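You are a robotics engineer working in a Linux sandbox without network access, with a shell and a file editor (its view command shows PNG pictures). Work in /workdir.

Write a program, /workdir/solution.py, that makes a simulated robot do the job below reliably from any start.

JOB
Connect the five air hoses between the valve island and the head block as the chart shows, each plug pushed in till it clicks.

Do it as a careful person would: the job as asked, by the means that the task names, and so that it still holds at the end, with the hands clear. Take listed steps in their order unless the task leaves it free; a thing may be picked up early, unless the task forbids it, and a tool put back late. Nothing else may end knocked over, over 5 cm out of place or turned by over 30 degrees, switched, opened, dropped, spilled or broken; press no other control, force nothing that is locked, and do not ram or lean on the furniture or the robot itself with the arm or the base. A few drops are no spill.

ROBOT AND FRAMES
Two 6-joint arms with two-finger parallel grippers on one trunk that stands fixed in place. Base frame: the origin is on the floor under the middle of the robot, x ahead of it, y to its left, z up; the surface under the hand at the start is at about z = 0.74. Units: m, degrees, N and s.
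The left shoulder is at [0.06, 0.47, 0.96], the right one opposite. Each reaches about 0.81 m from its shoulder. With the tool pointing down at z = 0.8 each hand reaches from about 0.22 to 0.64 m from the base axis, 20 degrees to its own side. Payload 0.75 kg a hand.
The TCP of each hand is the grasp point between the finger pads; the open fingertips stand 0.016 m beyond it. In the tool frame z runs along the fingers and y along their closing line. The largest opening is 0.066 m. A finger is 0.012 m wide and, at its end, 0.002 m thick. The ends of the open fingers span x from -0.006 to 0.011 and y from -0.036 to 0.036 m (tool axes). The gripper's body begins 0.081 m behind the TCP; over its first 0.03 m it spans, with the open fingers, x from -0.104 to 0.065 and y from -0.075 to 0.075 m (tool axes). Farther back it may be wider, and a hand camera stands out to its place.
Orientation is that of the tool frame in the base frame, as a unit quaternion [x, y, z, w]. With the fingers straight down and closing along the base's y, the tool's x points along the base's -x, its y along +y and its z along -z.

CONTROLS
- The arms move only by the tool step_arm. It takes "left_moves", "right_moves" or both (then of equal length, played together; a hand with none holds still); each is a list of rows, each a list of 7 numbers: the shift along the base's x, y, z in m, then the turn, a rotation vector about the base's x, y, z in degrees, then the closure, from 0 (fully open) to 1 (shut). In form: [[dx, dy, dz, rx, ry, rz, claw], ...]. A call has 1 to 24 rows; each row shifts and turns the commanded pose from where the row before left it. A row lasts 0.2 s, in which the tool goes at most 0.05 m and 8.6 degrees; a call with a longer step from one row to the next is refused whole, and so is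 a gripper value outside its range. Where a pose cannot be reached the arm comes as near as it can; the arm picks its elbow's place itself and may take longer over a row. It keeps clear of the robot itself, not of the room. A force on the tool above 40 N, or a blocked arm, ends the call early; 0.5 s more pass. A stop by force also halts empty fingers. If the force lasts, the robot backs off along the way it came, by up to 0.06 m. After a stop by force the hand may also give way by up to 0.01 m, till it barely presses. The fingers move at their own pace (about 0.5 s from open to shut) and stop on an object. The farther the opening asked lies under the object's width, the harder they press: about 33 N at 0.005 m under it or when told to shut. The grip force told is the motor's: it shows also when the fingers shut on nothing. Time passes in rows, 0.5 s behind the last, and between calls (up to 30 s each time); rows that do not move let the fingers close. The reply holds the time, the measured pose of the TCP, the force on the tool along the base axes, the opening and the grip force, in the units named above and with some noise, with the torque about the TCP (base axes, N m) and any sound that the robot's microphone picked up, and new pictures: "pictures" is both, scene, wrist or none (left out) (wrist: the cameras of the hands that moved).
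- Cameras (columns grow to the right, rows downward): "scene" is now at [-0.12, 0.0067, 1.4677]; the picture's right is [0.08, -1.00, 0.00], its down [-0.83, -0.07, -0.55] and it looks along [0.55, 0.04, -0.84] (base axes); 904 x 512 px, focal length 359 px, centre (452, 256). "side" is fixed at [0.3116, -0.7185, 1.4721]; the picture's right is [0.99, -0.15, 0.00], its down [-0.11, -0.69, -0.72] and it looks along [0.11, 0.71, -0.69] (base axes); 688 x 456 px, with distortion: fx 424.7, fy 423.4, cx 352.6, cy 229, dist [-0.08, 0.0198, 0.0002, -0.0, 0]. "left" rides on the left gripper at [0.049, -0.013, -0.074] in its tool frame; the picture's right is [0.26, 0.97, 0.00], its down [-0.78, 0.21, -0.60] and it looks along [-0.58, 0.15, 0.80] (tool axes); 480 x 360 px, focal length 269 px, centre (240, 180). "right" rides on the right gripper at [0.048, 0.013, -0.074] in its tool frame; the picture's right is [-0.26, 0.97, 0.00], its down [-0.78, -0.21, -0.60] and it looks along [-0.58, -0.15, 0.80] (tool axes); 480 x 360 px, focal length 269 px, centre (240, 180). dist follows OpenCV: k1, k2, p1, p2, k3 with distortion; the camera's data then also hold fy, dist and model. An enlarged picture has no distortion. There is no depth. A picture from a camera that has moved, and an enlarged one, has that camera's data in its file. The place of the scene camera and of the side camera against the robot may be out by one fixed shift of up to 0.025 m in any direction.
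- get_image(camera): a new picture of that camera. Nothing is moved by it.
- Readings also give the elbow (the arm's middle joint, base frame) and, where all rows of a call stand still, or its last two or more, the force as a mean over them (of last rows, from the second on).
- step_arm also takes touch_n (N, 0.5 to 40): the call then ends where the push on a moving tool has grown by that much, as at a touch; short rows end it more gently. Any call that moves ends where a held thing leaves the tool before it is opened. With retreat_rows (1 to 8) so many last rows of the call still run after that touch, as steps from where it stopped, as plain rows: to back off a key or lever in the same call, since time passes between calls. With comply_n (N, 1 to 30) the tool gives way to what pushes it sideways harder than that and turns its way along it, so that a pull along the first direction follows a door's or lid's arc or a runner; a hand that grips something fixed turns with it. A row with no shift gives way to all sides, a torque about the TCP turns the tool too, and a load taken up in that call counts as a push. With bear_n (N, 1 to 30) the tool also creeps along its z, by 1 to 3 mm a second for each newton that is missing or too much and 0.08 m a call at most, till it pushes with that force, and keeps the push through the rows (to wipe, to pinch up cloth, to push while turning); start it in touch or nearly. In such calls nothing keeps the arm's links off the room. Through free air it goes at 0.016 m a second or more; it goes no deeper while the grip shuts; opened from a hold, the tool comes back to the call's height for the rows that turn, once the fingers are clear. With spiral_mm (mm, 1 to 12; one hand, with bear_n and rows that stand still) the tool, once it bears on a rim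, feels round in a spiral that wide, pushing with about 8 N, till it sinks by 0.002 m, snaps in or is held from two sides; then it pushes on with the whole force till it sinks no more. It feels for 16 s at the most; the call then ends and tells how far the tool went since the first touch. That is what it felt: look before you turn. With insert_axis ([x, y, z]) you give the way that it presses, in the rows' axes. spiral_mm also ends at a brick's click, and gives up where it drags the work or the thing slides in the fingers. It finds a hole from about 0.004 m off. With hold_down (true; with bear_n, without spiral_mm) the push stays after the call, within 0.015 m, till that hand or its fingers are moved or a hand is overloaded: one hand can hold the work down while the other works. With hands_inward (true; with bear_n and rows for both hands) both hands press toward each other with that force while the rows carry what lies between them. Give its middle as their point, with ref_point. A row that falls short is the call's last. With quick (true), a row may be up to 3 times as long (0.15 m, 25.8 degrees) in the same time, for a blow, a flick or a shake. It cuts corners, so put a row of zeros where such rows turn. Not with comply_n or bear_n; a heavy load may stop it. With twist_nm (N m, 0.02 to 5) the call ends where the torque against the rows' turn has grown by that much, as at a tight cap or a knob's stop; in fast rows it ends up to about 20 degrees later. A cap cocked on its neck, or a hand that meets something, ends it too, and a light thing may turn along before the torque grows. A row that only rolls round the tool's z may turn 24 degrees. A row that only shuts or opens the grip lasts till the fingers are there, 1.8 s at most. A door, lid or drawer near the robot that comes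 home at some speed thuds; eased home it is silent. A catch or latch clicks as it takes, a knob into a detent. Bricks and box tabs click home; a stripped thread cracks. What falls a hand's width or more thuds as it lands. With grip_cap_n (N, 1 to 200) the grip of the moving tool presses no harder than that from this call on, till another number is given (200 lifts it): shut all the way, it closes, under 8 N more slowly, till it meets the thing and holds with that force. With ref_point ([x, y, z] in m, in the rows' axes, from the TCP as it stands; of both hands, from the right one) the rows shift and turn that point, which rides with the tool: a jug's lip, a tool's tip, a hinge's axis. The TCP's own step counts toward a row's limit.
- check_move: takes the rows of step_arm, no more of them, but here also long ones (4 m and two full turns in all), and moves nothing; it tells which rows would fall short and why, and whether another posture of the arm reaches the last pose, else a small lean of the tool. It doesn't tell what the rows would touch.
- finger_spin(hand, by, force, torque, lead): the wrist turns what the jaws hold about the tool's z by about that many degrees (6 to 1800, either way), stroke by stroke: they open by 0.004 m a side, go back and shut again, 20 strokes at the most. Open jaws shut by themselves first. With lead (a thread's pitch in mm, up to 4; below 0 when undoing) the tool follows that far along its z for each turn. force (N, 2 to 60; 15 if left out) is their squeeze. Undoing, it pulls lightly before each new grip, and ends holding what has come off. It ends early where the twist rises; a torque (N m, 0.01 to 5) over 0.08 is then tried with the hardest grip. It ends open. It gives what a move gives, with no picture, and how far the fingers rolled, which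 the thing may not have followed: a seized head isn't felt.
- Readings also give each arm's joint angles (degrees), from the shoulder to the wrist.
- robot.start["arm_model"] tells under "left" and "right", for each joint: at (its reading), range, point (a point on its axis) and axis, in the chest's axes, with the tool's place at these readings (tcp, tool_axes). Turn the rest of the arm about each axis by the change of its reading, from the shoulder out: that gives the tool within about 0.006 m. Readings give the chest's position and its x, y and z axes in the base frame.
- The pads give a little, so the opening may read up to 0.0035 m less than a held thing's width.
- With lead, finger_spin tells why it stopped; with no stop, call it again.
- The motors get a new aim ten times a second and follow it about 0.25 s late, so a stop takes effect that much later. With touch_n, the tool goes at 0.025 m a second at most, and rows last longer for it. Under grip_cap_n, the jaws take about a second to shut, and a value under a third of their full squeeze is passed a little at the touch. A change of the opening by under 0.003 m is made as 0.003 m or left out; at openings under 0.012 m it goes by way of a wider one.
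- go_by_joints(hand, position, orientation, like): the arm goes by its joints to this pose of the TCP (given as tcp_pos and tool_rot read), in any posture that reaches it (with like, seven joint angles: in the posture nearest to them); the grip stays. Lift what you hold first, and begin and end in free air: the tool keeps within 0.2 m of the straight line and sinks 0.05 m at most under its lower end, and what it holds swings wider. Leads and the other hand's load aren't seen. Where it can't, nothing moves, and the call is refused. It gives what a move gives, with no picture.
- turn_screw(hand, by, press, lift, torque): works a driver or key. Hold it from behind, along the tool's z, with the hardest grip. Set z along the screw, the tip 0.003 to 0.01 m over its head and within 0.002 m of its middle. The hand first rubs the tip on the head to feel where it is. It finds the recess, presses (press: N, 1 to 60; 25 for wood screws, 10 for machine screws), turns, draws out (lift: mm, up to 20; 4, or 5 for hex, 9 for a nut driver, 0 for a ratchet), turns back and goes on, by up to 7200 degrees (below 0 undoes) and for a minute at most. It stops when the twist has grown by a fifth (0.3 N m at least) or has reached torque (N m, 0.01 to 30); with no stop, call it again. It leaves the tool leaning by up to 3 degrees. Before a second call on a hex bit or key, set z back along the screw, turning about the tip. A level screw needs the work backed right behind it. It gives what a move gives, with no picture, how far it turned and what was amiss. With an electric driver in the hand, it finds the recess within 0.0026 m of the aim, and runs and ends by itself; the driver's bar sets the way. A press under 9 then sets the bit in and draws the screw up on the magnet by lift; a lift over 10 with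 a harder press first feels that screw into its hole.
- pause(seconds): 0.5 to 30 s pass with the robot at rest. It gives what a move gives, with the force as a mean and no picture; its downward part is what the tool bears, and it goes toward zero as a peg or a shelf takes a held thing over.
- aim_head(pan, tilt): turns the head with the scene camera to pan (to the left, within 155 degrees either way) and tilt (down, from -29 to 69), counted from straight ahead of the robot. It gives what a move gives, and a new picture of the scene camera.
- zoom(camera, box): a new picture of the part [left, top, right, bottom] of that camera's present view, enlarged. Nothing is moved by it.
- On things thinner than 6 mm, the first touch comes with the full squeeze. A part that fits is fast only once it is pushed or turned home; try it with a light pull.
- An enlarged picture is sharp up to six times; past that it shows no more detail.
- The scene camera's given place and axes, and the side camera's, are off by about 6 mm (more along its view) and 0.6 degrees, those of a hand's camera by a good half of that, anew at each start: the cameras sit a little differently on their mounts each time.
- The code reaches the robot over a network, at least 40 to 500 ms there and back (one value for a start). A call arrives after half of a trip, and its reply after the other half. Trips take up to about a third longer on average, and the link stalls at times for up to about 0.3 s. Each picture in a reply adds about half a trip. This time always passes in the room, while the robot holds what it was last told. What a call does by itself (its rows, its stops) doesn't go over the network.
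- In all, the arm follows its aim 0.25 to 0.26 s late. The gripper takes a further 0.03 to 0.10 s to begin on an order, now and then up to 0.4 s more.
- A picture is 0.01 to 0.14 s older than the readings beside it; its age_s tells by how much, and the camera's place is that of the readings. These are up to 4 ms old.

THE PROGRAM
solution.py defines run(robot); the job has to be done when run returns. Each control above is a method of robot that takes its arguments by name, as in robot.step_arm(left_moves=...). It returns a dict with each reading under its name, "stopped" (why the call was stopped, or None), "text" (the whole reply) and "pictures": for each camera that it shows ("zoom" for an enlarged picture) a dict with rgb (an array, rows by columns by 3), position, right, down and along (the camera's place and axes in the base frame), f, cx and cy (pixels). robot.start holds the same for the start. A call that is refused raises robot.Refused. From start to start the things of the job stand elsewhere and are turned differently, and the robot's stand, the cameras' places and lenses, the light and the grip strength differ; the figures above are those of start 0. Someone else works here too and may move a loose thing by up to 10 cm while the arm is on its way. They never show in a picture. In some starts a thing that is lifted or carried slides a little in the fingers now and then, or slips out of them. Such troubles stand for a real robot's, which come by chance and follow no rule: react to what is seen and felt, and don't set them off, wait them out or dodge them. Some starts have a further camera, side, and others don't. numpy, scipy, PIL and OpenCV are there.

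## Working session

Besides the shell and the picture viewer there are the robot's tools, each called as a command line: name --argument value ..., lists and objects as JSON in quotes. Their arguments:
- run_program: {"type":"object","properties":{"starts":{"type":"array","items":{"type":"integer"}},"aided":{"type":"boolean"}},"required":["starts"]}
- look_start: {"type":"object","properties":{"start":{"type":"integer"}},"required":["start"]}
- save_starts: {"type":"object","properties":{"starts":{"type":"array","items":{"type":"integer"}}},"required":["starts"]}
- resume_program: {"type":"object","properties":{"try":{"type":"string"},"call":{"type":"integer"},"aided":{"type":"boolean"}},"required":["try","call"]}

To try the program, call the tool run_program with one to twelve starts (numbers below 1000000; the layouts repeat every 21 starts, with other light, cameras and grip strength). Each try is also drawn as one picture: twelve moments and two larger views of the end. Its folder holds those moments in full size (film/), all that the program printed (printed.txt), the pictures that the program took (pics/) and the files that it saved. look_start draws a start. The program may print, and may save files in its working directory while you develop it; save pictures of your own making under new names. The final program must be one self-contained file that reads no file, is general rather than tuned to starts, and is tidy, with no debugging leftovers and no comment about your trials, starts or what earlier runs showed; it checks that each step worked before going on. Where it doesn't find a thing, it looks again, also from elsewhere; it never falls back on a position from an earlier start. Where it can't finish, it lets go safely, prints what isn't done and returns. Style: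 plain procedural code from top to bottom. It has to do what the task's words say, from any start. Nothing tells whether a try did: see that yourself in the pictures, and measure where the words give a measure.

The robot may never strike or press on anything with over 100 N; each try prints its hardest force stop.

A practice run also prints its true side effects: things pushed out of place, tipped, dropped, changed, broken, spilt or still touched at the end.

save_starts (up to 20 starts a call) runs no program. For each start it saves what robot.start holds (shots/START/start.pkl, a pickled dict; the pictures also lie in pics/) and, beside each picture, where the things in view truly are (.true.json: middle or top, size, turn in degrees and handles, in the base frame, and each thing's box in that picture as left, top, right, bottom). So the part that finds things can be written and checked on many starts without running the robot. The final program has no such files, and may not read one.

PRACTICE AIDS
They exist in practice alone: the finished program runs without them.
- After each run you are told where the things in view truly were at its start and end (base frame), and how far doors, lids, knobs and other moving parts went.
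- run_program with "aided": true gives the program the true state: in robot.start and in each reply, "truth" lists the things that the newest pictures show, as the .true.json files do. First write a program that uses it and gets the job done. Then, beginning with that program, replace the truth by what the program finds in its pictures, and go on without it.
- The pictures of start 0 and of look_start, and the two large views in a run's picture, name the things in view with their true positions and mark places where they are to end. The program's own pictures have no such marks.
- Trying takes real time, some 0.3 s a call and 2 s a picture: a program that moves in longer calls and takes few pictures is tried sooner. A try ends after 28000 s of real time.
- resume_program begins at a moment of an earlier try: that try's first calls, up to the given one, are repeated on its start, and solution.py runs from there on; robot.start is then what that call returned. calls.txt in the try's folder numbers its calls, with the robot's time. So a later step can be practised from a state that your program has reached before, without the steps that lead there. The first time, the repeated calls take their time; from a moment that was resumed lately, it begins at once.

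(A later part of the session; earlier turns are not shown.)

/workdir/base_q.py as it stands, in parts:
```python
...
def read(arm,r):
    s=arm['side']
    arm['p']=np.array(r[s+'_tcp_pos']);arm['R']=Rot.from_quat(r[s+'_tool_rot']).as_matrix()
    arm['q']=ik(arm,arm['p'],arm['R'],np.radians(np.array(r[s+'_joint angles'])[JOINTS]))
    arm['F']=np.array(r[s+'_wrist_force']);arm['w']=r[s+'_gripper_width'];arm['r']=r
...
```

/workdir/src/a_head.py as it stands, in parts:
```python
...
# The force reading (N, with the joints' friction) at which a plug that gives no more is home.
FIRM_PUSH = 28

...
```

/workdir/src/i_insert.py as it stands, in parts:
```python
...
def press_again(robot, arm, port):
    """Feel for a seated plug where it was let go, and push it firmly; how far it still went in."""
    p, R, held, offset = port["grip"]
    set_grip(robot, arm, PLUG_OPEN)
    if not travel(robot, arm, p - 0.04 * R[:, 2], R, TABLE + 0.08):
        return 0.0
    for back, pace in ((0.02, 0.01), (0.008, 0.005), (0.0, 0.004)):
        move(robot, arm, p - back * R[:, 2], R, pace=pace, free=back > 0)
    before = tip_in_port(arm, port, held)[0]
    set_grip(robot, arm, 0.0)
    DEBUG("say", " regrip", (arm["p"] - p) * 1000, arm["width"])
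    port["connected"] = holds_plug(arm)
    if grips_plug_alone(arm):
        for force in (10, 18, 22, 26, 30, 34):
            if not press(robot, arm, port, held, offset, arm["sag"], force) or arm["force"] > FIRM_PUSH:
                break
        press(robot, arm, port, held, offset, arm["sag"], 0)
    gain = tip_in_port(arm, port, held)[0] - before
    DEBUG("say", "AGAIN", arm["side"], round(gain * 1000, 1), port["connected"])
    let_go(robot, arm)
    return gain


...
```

```bash
cd /workdir; for s in 93 103 105 107 108 109; do echo == $s; grep -B7 -A4 STOP runs/020_start$s/trace.txt | cut -c1-200; done
```

```text
== 93
 314  509.9   press 16 [12.571  0.857 -0.347] [-13.5, 1.9, -2.9] ['heard: snap']
 315  511.0   press 0 [12.555  0.496 -0.47 ] [0.4, 1.7, -5.4] 
 317  513.6 DONE black valve 1
 326  531.8  regrip [ 1.  -0.3  0.8] 0.0128
 327  533.0   press 10 [13.879  0.917  0.568] [-14.9, 3.6, -4.6] 
 328  534.1   press 18 [14.595  1.025  0.39 ] [-22.9, 9.9, -3.1] 
 329  535.3   press 22 [14.853  0.879  0.265] [-22.8, 11.8, -1.5] 
 330  536.9 STOP stopped in row 3 (left hand): the force on the tool passed its limit at 40 N (the readings are from after the stop); the commanded pose is now the mea [0.512 0.002 0.792]
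 330  536.9   press 26 [14.826  0.458 -0.185] [0.9, -1.7, 3.3] 
 331  538.1   press 0 [14.783  0.689  0.171] [-11.6, 13.4, -1.0] 
 331  538.1 AGAIN left 2.1 True
 339  549.2  regrip [-0.4  0.4  0. ] 0.0128
 340  550.4   press 10 [12.303  1.236 -0.179] [-19.4, 7.2, 0.4] 
 341  551.6   press 18 [12.549  1.333 -0.06 ] [-21.5, 5.7, -1.0] 
 342  552.8   press 22 [13.057  1.049  0.002] [-24.5, 9.5, -0.2] 
 343  554.1 STOP stopped in row 3 (left hand): the force on the tool passed its limit at 40 N (the readings are from after the stop); the commanded pose is now the mea [0.511 0.002 0.792]
 343  554.1   press 26 [12.945  0.507 -0.657] [2.8, -3.2, 4.1] 
 344  555.3   press 0 [12.96   0.44  -0.792] [0.6, -2.1, 3.6] 
 344  555.3 AGAIN left 0.7 True
 348  563.7 ends red/v 0.337,0.238 s1.00 c5.0 | red/h 0.330,-0.288 s1.00 c5.0 | yellow/v 0.356,0.168 s0.97 c3.4 | green/v 0.421,0.293 s0.98 c3.5 | green/h 0.383,-0.233 s0.91 c4.4 |
== 103
 564 1076.3   press 0 [12.517  0.201 -1.25 ] [0.2, -1.9, 1.9] 
 564 1076.3 AGAIN left 0.5 True
 572 1089.8  regrip [0.2 0.  0. ] 0.0128
 573 1091.2   press 10 [13.462  0.575  0.016] [-11.6, -2.2, -2.6] 
 574 1092.6   press 18 [13.56   0.623  0.026] [-21.7, 4.6, -2.9] 
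 575 1094.0   press 22 [13.558  0.439  0.006] [-23.9, 8.5, -4.5] 
 576 1095.5   press 26 [13.681  0.333 -0.063] [-25.6, 10.8, -3.3] 
 577 1096.9 STOP stopped in row 3 (left hand): the force on the tool passed its limit at 40 N (the readings are from after the stop); the commanded pose is now the mea [0.518 0.049 0.792]
 577 1096.9   press 30 [13.682  0.139 -0.192] [1.8, -2.9, 4.7] 
 578 1098.4   press 0 [13.386  0.313  0.021] [-8.8, 9.7, -3.4] 
 578 1098.4 AGAIN left 0.3 True
 586 1111.8  regrip [-0.4 -0.7 -0.9] 0.0128
== 105
 548 1071.8   press 0 [13.553  0.108 -0.355] [-0.1, -0.6, 1.4] 
 548 1071.8 AGAIN left 0.4 True
 556 1085.7  regrip [-0.2  0.2 -0.5] 0.0129
 557 1087.2   press 10 [12.237 -0.006 -0.882] [-9.8, -3.5, -1.5] 
 558 1088.8   press 18 [12.352 -0.234 -0.883] [-24.1, 10.3, -3.1] 
 559 1090.3   press 22 [12.445 -0.446 -0.949] [-23.2, 9.4, -3.9] 
 560 1091.8   press 26 [12.659 -0.496 -1.211] [-21.7, 10.4, -3.4] 
 561 1093.5 STOP stopped in row 3 (left hand): the force on the tool passed its limit at 40 N (the readings are from after the stop); the commanded pose is now the mea [0.517 0.007 0.788]
 561 1093.5   press 30 [12.796 -0.459 -1.308] [0.8, -2.1, 4.3] 
 562 1094.9   press 0 [12.249 -0.182 -0.812] [-5.8, 8.3, -7.1] 
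 562 1094.9 AGAIN left -0.0 True
 572 1117.1  regrip [ 0.5  0.3 -0.6] 0.0129
== 107
 455  740.0   press 0 [12.987  0.354  0.176] [-0.2, -0.1, -3.7] 
 457  743.0 DONE red valve 1
 466  760.4  regrip [ 0.3 -0.4 -0.9] 0.013
 467  761.6   press 10 [13.537  0.322 -1.014] [-13.3, 0.3, -1.2] 
 468  762.8   press 18 [13.535  0.555 -1.012] [-23.5, 2.2, -2.9] 
 469  764.0   press 22 [13.737  0.442 -1.114] [-19.2, -3.6, -1.4] 
 470  765.2   press 26 [13.862  0.401 -1.069] [-27.1, 3.6, -2.2] 
 471  766.6 STOP stopped in row 3 (left hand): the force on the tool passed its limit at 40 N (the readings are from after the stop); the commanded pose is now the mea [0.52  0.181 0.791]
 471  766.6   press 30 [13.337  0.235 -0.718] [0.4, 0.3, 3.8] 
 472  767.8   press 0 [13.011  0.328 -0.756] [-10.9, 7.0, -1.2] 
 472  767.8 AGAIN left -0.2 True
 480  779.3  regrip [ 0.6 -0.3  1.9] 0.013
--
 506  814.2   press 18 [14.291  0.023 -1.596] [-25.4, 9.1, -3.9] 
 507  815.4   press 22 [14.442 -0.245 -1.59 ] [-29.5, 14.4, -1.2] 
 508  816.6   press 0 [13.865 -0.148 -1.139] [3.7, -4.0, -3.8] 
 508  816.6 AGAIN left 0.5 True
 516  828.0  regrip [ 0.7 -0.1  1. ] 0.0126
 517  829.2   press 10 [13.206 -0.148  0.209] [-19.2, 6.6, -2.2] 
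 518  830.4   press 18 [13.576 -0.066  0.278] [-16.3, 1.7, -2.6] 
 519  831.8 STOP stopped in row 3 (left hand): the force on the tool passed its limit at 40 N (the readings are from after the stop); the commanded pose is now the mea [0.522 0.016 0.795]
 519  831.8   press 22 [13.223 -0.474  0.258] [1.4, -1.2, 5.9] 
 520  833.0   press 0 [13.275 -0.315  0.508] [6.9, -6.4, 0.5] 
 520  833.0 AGAIN left 0.2 True
 530  852.0  regrip [-0.3 -0.1 -0.7] 0.013
== 108
 580  995.9   press 0 [13.155  0.069 -0.042] [5.5, -5.5, 1.6] 
 580  995.9 AGAIN left 0.7 True
 588 1007.7  regrip [ 0.2 -0.1  1. ] 0.0129
 589 1009.0   press 10 [12.84   0.574  0.815] [-16.4, 4.6, -2.1] 
 590 1010.2   press 18 [13.04   0.608  0.815] [-20.8, 5.1, -2.4] 
 591 1011.5   press 22 [13.105  0.447  0.731] [-21.7, 7.3, -1.4] 
 592 1012.8   press 26 [13.127  0.128  0.336] [-22.7, 10.9, -2.2] 
 593 1014.2 STOP stopped in row 3 (left hand): the force on the tool passed its limit at 40 N (the readings are from after the stop); the commanded pose is now the mea [0.517 0.048 0.793]
 593 1014.2   press 30 [12.999 -0.17   0.141] [1.5, -2.2, 3.0] 
 594 1015.5   press 0 [12.733  0.271  0.423] [-10.8, 10.0, -4.2] 
 594 1015.5 AGAIN left 0.1 True
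 602 1027.5  regrip [-0.2 -0.1 -0.5] 0.0126
 603 1028.8   press 10 [12.567  0.891 -0.52 ] [-10.4, -1.5, -1.4] 
 604 1030.1   press 18 [12.641  0.828 -0.475] [-25.3, 11.4, -3.0] 
 605 1031.4   press 22 [12.858  0.707 -0.566] [-21.8, 6.7, -1.1] 
 606 1032.8 STOP stopped in row 3 (left hand): the force on the tool passed its limit at 40 N (the readings are from after the stop); the commanded pose is now the mea [0.517 0.008 0.791]
 606 1032.8   press 26 [12.646  0.256 -0.796] [3.4, -3.6, 3.5] 
 607 1034.1   press 0 [12.535  0.292 -0.844] [3.5, -4.6, 1.9] 
 607 1034.1 AGAIN left 0.2 True
 617 1053.8  regrip [-0.1  0.3 -0.3] 0.0126
== 109
 587 1038.9   press 26 [14.636  0.095  1.21 ] [-30.9, -15.3, -1.2] 
 588 1040.3   press 0 [14.409 -0.106  1.25 ] [3.3, 4.2, 3.3] 
 588 1040.3 AGAIN right 0.2 True
 596 1052.7  regrip [-0.3  0.2 -0.6] 0.0128
 597 1054.0   press 10 [12.941 -0.203 -0.915] [-10.2, 2.4, 0.3] 
 598 1055.3   press 18 [12.989 -0.3   -0.817] [-26.2, -5.8, -3.1] 
 599 1056.8   press 22 [12.99  -0.25  -1.016] [-27.0, -6.0, -0.5] 
 600 1058.2 STOP stopped in row 3 (right hand): the force on the tool passed its limit at 40 N (the readings are from after the stop); the commanded pose is now the me [ 0.518 -0.106  0.792]
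 600 1058.2   press 26 [12.963 -0.332 -1.163] [1.4, 1.6, 1.3] 
 601 1059.5   press 0 [12.737 -0.414 -1.009] [-9.5, -8.6, -3.1] 
 601 1059.5 AGAIN right 0.1 True
 609 1072.1  regrip [-0.9  0.   0.4] 0.0128
```

```bash
cd /workdir; for s in 93 98 99 100 101 102 103 105 106 107 108 109; do echo == $s $(grep AGAIN runs/020_start$s/trace.txt | awk '{printf "%s:%s%s ", substr($4,1,1), $5, ($6=="True"?"":"!")}'); grep -h "HEARD\|DRAG" runs/020_start$s/trace.txt | cut -c1-120; done
```

```text
== 93 l:2.1 l:0.7 l:0.7 l:0.2 l:0.3 l:0.0 l:0.4 l:-0.0 l:-0.1 l:0.2 l:0.0 l:0.1 r:0.1 r:0.4 r:0.4 r:0.4 r:1.6
== 98 l:0.4 l:0.4 l:0.3 l:0.2 l:0.0 r:0.3 r:0.3 r:0.3 r:0.9 r:1.0
== 99 l:0.6 l:0.2 l:-0.1 l:0.6 l:0.1 r:0.6 r:0.2 r:-0.1 r:0.2 r:-0.0
== 100 l:0.4 l:0.5 l:-0.6 l:0.2 l:0.1 r:0.5 r:0.4 r:0.3 r:0.5 r:0.1
== 101 l:0.8 l:0.5 l:0.6 l:0.6 l:0.5 l:1.2 l:0.7 l:0.2 r:-0.2 r:0.0 r:0.4 r:0.3 r:0.5
 202  402.4 DRAG red [ 0.173 -0.169  0.741] ('right', array([ 0.254, -0.03 ,  0.747]))
== 102 l:0.2 l:0.1 l:0.5 l:0.2 l:0.5 r:0.7 r:0.5 r:0.2 r:0.2 r:0.4
== 103 l:0.7 l:0.2 l:0.5 l:0.3 l:0.4 r:0.4 r:0.2 r:0.1 r:0.4 r:0.4
== 105 l:0.2 l:0.4 l:0.6 l:0.4 l:-0.0 r:0.4 r:0.2 r:2.8 r:0.2 r:0.2 r:0.7
== 106 l:0.3 l:0.7 l:0.1 l:0.1 l:1.1 r:-0.0 r:0.4 r:0.5 r:0.0 r:0.0
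== 107 l:-0.2 l:0.3 l:-0.3 l:0.5 l:0.2 r:0.2 r:0.6 r:0.1 r:0.1 r:0.2
== 108 l:0.2 l:0.6 l:0.7 l:0.1 l:0.2 r:0.4 r:0.1 r:-0.2 r:0.1 r:0.4
== 109 l:0.2 l:0.7 l:-0.1 l:-0.4 l:0.1 r:0.2 r:0.1 r:0.3 r:0.2 r:0.2
```

View /workdir/runs/020_start106/film.png

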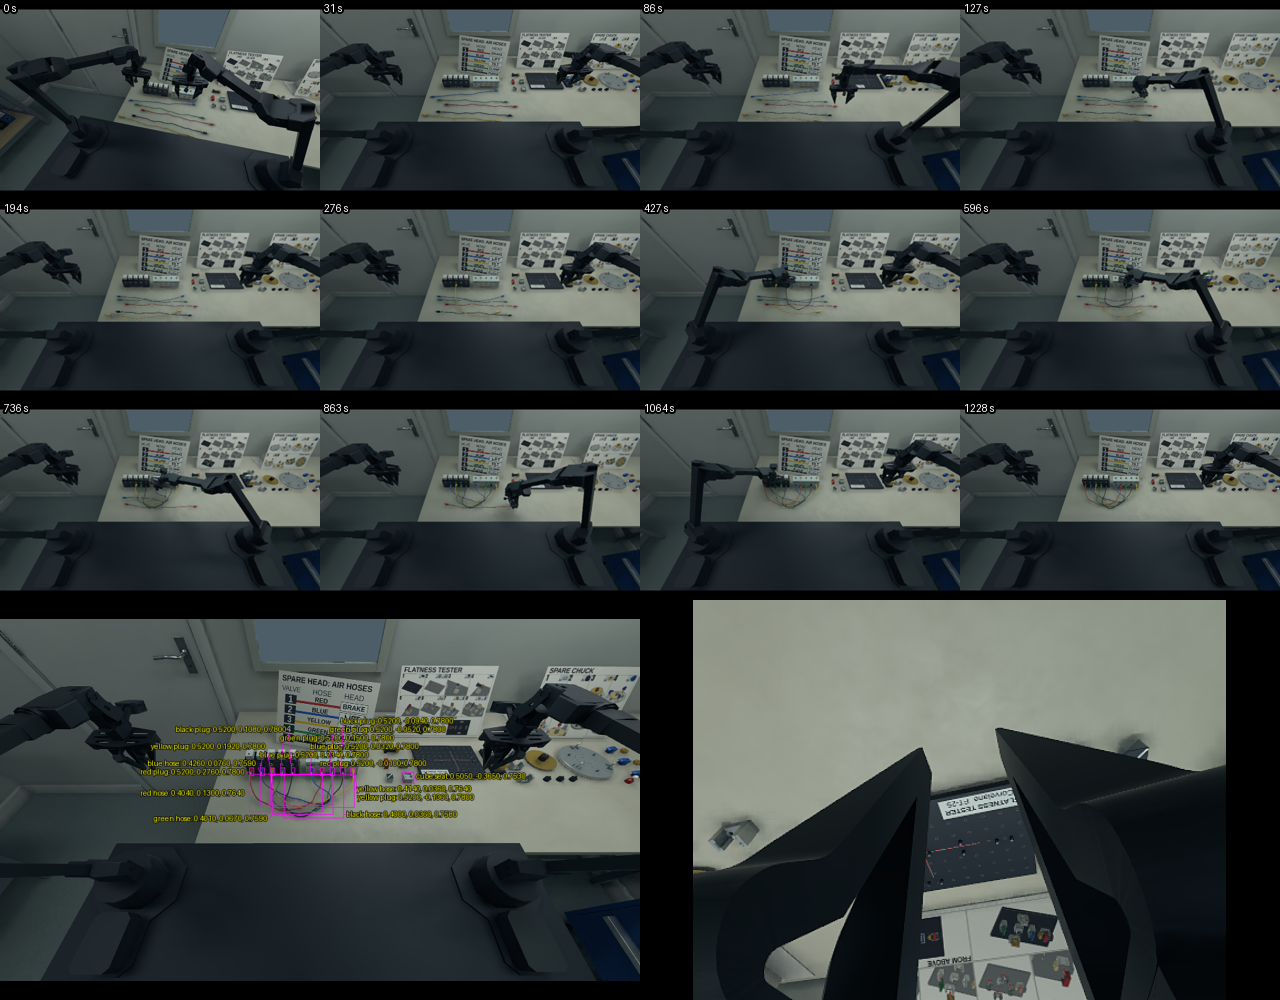

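```bash
cd /workdir; cat runs/01[89]_start*/trace.txt runs/020_start*/trace.txt | grep "press" | grep snap | awk '{print $4}' | sort -n | uniq -c; echo; grep -B10 -A16 "AGAIN right 2.8" runs/020_start105/trace.txt | cut -c1-150; echo; grep -B28 "DONE blue head" runs/020_start106/trace.txt | cut -c1-170; grep -B9 "AGAIN right 1.6" runs/020_start93/trace.txt | cut -c1-150
```

```text
      1 0
      9 13
    184 16
    151 19
     10 22
      1 25

 587 1141.5   press 22 [12.405 -0.567 -1.086] [-27.6, -8.2, -5.4] 
 588 1143.0   press 0 [12.232 -0.237 -0.942] [-0.5, -1.0, -2.1] 
 588 1143.0 AGAIN right 0.2 True
 596 1156.7  regrip [-0.3  0.2  0.6] 0.0132
 597 1158.1   press 10 [12.55  -0.737  0.636] [-10.0, 1.5, -0.5] 
 598 1159.7   press 18 [12.749 -0.806  0.538] [-23.4, -0.6, -0.5] 
 599 1161.2   press 22 [12.949 -0.813  0.538] [-25.3, -0.4, -1.7] 
 600 1162.7   press 26 [13.879 -0.677  0.987] [-25.1, -3.8, -2.1] 
 601 1164.3   press 30 [14.714 -0.472  1.346] [-31.9, -11.6, -4.4] 
 602 1165.8   press 0 [14.816 -0.402  1.446] [-2.6, -0.2, 1.9] 
 602 1165.8 AGAIN right 2.8 True
 610 1179.8  regrip [0.1 0.3 0.3] 0.0129
 611 1181.5   press 10 [12.923 -0.569  0.19 ] [-12.5, 0.8, -0.2] 
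 612 1183.0   press 18 [12.848 -0.826  0.239] [-24.1, -2.3, -1.4] 
 613 1184.5   press 22 [12.847 -0.926  0.239] [-27.8, -3.5, -1.7] 
 614 1186.0   press 0 [12.716 -0.44   0.344] [1.4, 1.9, 2.2] 
 614 1186.0 AGAIN right 0.2 True
 622 1199.7  regrip [-0.1  0.   0.9] 0.0129
 623 1201.2   press 10 [12.906 -1.363  0.385] [-15.7, -3.1, -2.6] 
 624 1202.7   press 18 [12.973 -1.55   0.228] [-20.2, 0.6, -2.9] 
 625 1204.2   press 22 [12.974 -1.484  0.128] [-29.0, -0.2, -2.8] 
 626 1205.9   press 0 [12.837 -0.954  0.233] [2.2, 2.9, 2.4] 
 626 1205.9 AGAIN right 0.2 True
 634 1220.1  regrip [-0.6  0.  -0.4] 0.0129
 635 1221.6   press 10 [12.161 -1.216 -1.272] [-13.2, -0.3, 0.1] 
 636 1223.1   press 18 [12.16  -1.323 -1.273] [-20.4, 0.5, -3.4] 
 637 1224.7   press 22 [12.557 -1.509 -0.874] [-24.4, 2.2, -4.0] 

 353  698.6  lying 1.84 [ 0.434 -0.182  0.743] [-1.188  0.476 -4.188] [-1.273 -0.76   0.004]
 353  698.6  cover 0.0
 355  702.2  lying 1.85 [ 0.434 -0.182  0.744] [-1.835  4.54   1.549] [-1.318 -1.268  0.012]
 355  702.2  cover 0.0
 357  705.5  lying 1.63 [ 0.433 -0.181  0.746] [-0.833  0.95   1.474] [-0.825 -0.725  0.004]
 360  711.9  closed 0.0126
 362  714.0  held 1.46 [ 3.771 -0.303 11.471] [22.334 -0.035] 0.0126 [0.707 1.461 1.116 1.46  1.46 ]
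 367  724.5  ring 0.4 0.86 [ 0.709  0.148 -0.01 ] [-0.932 -0.524  1.205]
 367  724.5  held 1.55 [ 3.771 -0.303 11.471] [22.334 -0.035] 0.0126 [1.553 1.41  1.409 1.398 1.398]
 369  728.6  ring 0.46 0.93 [-0.112  0.047 -0.079] [-0.931 -0.51   1.288]
 369  728.6  held 1.51 [ 3.771 -0.303 11.471] [22.334 -0.035] 0.0126 [1.513 1.37  1.327 1.326 1.369]
 371  732.5  ring 0.47 0.93 [-0.201 -0.118  0.105] [-0.931 -0.511  1.33 ]
 371  732.5  held 1.47 [ 3.771 -0.303 11.471] [22.334 -0.035] 0.0126 [1.469 1.329 1.328 1.329 1.326]
 371  732.5  lined [-17.552  -0.572  -1.099] 0.6079460506368666
 372  735.8  step [-12.352  -0.508  -0.691]
 373  737.5  step [-7.383 -0.132  0.638]
 374  739.3  step [-4.31  -0.242 -0.768]
 375  740.8  step [-1.61  -0.228 -0.991]
 376  742.3  step [ 0.385  0.074 -0.895]
 377  744.0  step [ 2.263 -0.264 -0.502]
 378  745.5   press 2 [ 3.636 -0.199 -0.365] [-2.6, -0.5, 1.4] 
 379  746.9   press 4 [ 4.36  -0.374 -0.243] [-6.7, -0.9, 1.1] 
 380  748.4   press 7 [ 6.139 -0.837 -0.309] [-12.1, -2.5, -0.3] 
 381  749.9   press 10 [ 7.315 -0.775 -0.264] [-17.0, -3.6, 0.5] 
 382  751.4   press 13 [ 8.313 -0.654 -0.437] [-21.0, -9.2, 0.1] 
 383  752.9   press 16 [ 9.033 -0.599 -0.307] [-18.1, -7.2, -0.2] 
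 384  754.4   press 19 [12.982 -0.89  -0.206] [-16.2, -5.1, -3.6] ['heard: snap']
 385  755.9   press 0 [13.032 -0.611 -0.304] [6.3, 7.7, 1.6] 
 387  759.2 DONE blue head 2
 724 1145.0   press 26 [13.253 -1.442 -1.447] [-32.7, -4.9, -3.6] 
 725 1146.1   press 0 [13.105 -0.814 -1.257] [1.9, 1.9, -0.4] 
 725 1146.1 AGAIN right 0.4 True
 733 1157.3  regrip [0.3 0.3 0.2] 0.0131
 734 1158.5   press 10 [13.126 -1.119  0.09 ] [-10.4, 1.1, -2.2] 
 735 1159.7   press 18 [13.125 -1.177  0.09 ] [-20.4, -0.8, -3.8] 
 736 1160.9   press 22 [13.222 -1.403  0.088] [-22.8, 0.5, -3.4] 
 737 1162.1   press 26 [13.592 -1.723  0.243] [-29.9, -0.5, -3.4] 
 738 1163.3   press 0 [13.624 -1.289  0.19 ] [1.5, 1.5, 3.6] 
 738 1163.3 AGAIN right 1.6 True
```

```bash
cd /workdir; python3 - <<'E'
import glob,re,numpy as np,collections
D=collections.defaultdict(list); stops=collections.Counter(); tot=collections.Counter()
for f in glob.glob('runs/020_start*/trace.txt'):
    L=open(f).read().split('\n'); re_=False
    for i,l in enumerate(L):
        if 'regrip' in l: re_=True
        if 'AGAIN' in l: re_=False
        m=re.search(r'press (\d+) \[(.*?)\] \[(.*?)\]',l)
        if m and re_:
            F=int(m[1]); tot[F]+=1
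            if 'STOP' in L[i-1]: stops[F]+=1
            else: D[F].append([float(x) for x in m[3].split(',')])
for F in sorted(D):
    a=np.array(D[F]); print(F,tot[F],stops[F],'fx',np.percentile(-a[:,0],[0,10,50,90,100]),'norm',np.percentile(np.linalg.norm(a,axis=1),[0,10,50,90,100]).round(1))
# force reading at click
C=[]
for f in glob.glob('runs/0[12][890]_start*/trace.txt'):
    L=open(f).read().split('\n')
    for i,l in enumerate(L):
        m=re.search(r'press (\d+) \[(.*?)\] \[(.*?)\].*snap',l)
        if m:
            p=re.search(r'press (\d+) \[(.*?)\] \[(.*?)\]',L[i-1])
            C.append((int(m[1]),-float(m[3].split(',')[0]),-float(p[3].split(',')[0]) if p else 0))
C=np.array(C); print(len(C),np.percentile(C,[0,10,50,90,99,100],axis=0))
E
```

```text
0 131 0 fx [-7.3 -4.4 -0.5  3.4 11.6] norm [ 0.5  1.5  3.5  8.1 17.8]
10 131 0 fx [ 6.1 10.2 13.7 16.7 20.1] norm [ 7.7 10.7 14.1 17.6 21.8]
18 131 0 fx [ 9.5 17.1 21.  25.4 30.2] norm [12.3 17.9 21.6 27.  33.6]
22 125 1 fx [15.9  20.89 25.55 28.84 32.2 ] norm [16.1 21.5 26.6 30.3 36.1]
26 85 4 fx [20.9 23.9 27.7 32.2 34.4] norm [22.5 25.2 29.  34.9 39. ]
30 31 4 fx [26.8  27.9  31.1  33.34 34.3 ] norm [27.6 29.  33.2 36.4 37.1]
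34 1 0 fx [32.9 32.9 32.9 32.9 32.9] norm [33.5 33.5 33.5 33.5 33.5]
356 [[ 0.    -1.7   14.2  ]
 [16.    16.3   17.9  ]
 [16.    19.5   21.2  ]
 [19.    23.7   24.   ]
 [22.    26.88  26.235]
 [25.    30.8   26.6  ]]
```

```bash
cd /workdir; cp -r src src_020; sed -i 's/for force in (10, 18, 22, 26, 30, 34):/for force in (10, 18, 22, 25):/' src/i_insert.py; sed -i 's/^FIRM_PUSH = 28/FIRM_PUSH = 26/' src/a_head.py; grep -B8 -A3 "press 0 .*snap" runs/0[12][890]_start*/trace.txt | cut -c1-200; python3 build.py final; wc solution.py; awk '{print length}' solution.py | sort -n | awk '{a[int($1/10)*10]++} END{for(k in a) print k,a[k]}' | sort -n | tail -6; cat > lint.py <<'E'
import ast,sys,collections
src=open('/workdir/solution.py').read(); t=ast.parse(src)
loads=collections.Counter(n.id for n in ast.walk(t) if isinstance(n,ast.Name) and isinstance(n.ctx,ast.Load))
for n in t.body:
    if isinstance(n,ast.FunctionDef):
        if not loads[n.name]: print('unused function',n.name)
        st={x.id for x in ast.walk(n) if isinstance(x,ast.Name) and isinstance(x.ctx,ast.Store)}|{a.arg for f in ast.walk(n) if isinstance(f,(ast.FunctionDef,ast.Lambda)) for a in f.args.args}
        ld={x.id for x in ast.walk(n) if isinstance(x,ast.Name) and isinstance(x.ctx,ast.Load)}
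        u={s for s in st-ld if not s.startswith('_')}
        if u: print(n.name,'unused',u)
        import builtins
        glob={x.id for b in t.body if not isinstance(b,ast.FunctionDef) for x in ast.walk(b) if isinstance(x,ast.Name) and isinstance(x.ctx,ast.Store)}|{b.name for b in ast.walk(t) if isinstance(b,ast.FunctionDef)}|{(a.asname or a.name) for b in t.body if isinstance(b,(ast.Import,ast.ImportFrom)) for a in b.names}|{h.name for h in ast.walk(n) if isinstance(h,ast.ExceptHandler)}
        und=ld-st-glob-set(dir(builtins))
        if und: print(n.name,'undefined',und)
        sh=st&{b.name for b in t.body if isinstance(b,ast.FunctionDef)}
        if sh: print(n.name,'shadows',sh)
    elif isinstance(n,ast.Assign):
        for x in ast.walk(n):
            if isinstance(x,ast.Name) and isinstance(x.ctx,ast.Store) and not loads[x.id]: print('unused const',x.id)
    elif isinstance(n,(ast.Import,ast.ImportFrom)):
        for a in n.names:
            if not loads[a.asname or a.name]: print('unused import',a.name)
for i,l in enumerate(src.split('\n'),1):
    if len(l)>120: print(i,len(l),l.strip()[:60])
E
python3 lint.py
```

```text
runs/018_start76/trace.txt- 199  399.9   press 7 [ 4.619  0.191 -0.441] [-8.0, 1.0, -2.1] 
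runs/018_start76/trace.txt- 200  401.1   press 10 [ 4.992  0.315 -0.486] [-13.0, 0.2, -3.4] 
runs/018_start76/trace.txt- 201  402.3   press 13 [ 7.053 -0.1   -0.496] [-12.9, 1.0, -4.2] 
runs/018_start76/trace.txt- 202  403.5   press 16 [ 7.95   0.171 -0.494] [-20.1, -0.7, -4.1] 
runs/018_start76/trace.txt- 203  404.7   press 19 [ 8.545  0.259 -0.596] [-19.3, 3.0, -3.6] 
runs/018_start76/trace.txt- 204  405.8   press 22 [ 8.718  0.441 -0.639] [-25.9, 0.2, -5.7] 
runs/018_start76/trace.txt- 205  407.0   press 25 [ 9.117  0.665 -0.639] [-30.0, 0.9, -4.1] 
runs/018_start76/trace.txt- 206  408.2   press 28 [11.937  0.418 -0.751] [-25.2, 2.1, -6.6] 
runs/018_start76/trace.txt: 207  409.4   press 0 [12.843  0.03   0.351] [1.7, 0.4, -6.1] ['heard: snap']
runs/018_start76/trace.txt- 209  412.3 DONE yellow head 1
runs/018_start76/trace.txt- 212  416.6 ends red/v 0.344,0.252 s1.00 c4.7 | red/h 0.343,-0.262 s1.00 c4.2 | blue/v 0.399,0.255 s0.99 c3.2 | yellow/v 0.280,0.161 s1.00 c3.7 | green/h 0.440,-0.361 s0.98 
runs/018_start76/trace.txt- 213  432.7 grasp right green [ 0.44  -0.361  0.747] -90 [ 0. 22.  0.] 0.022231996134195624
 1453  8997 70941 solution.py
70 105
80 99
90 91
100 69
110 66
120 22
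unused const FACE_TOP
hose_map shadows {'solids'}
edge_strength shadows {'run'}
edge_model undefined {'groups'}
measure_port unused {'clear'}
60 122 GRIPPER_LEVELS = np.array([(0.016, -0.001, 0.009, 0.015), (0
61 122 (-0.018, -0.011, 0.020, 0.028), (-0.027, -0.014, 0.025, 0.03
320 122 holds.append({"colour": colour, "centre": centre, "frame": l
499 122 """The lines of sight to points on a ring's outer and inner 
526 122 finds = [ring_sights(pic, chroma, place + step[:3] + offset 
722 124 pose = {"position": arm["p"] + arm["R"] @ camera["position"]
770 121 travel(robot, arm, middle + frame @ (-back, 0, 0.125), frame
903 122 boxes = [np.sort([[-0.009, side * inner, -0.01], [0.010, sid
910 124 return pic, hose_map(pic, middle, (reach + 0.05, reach + 0.0
955 122 """The loose ends. The hands look for missing ones, first by
1021 121 fits = [fit_outline(pic, plug_outline, plug["centre"], turn(
1120 122 """Whether the plug alone is between the fingers, deep enoug
1125 126 return grips_plug_alone(arm) and held_tilt(held) < 36 * DEGR
1131 123 """Places for the hand, the best first, to which it can draw
1364 123 cost += 5 * before_faces(site, end["centre"]) - 5 * ramp(end
1375 122 It is laid down in the open instead if it isn't held as its 
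1398 126 drag_hose(robot, site, colour, max(places, key=lambda place:
```

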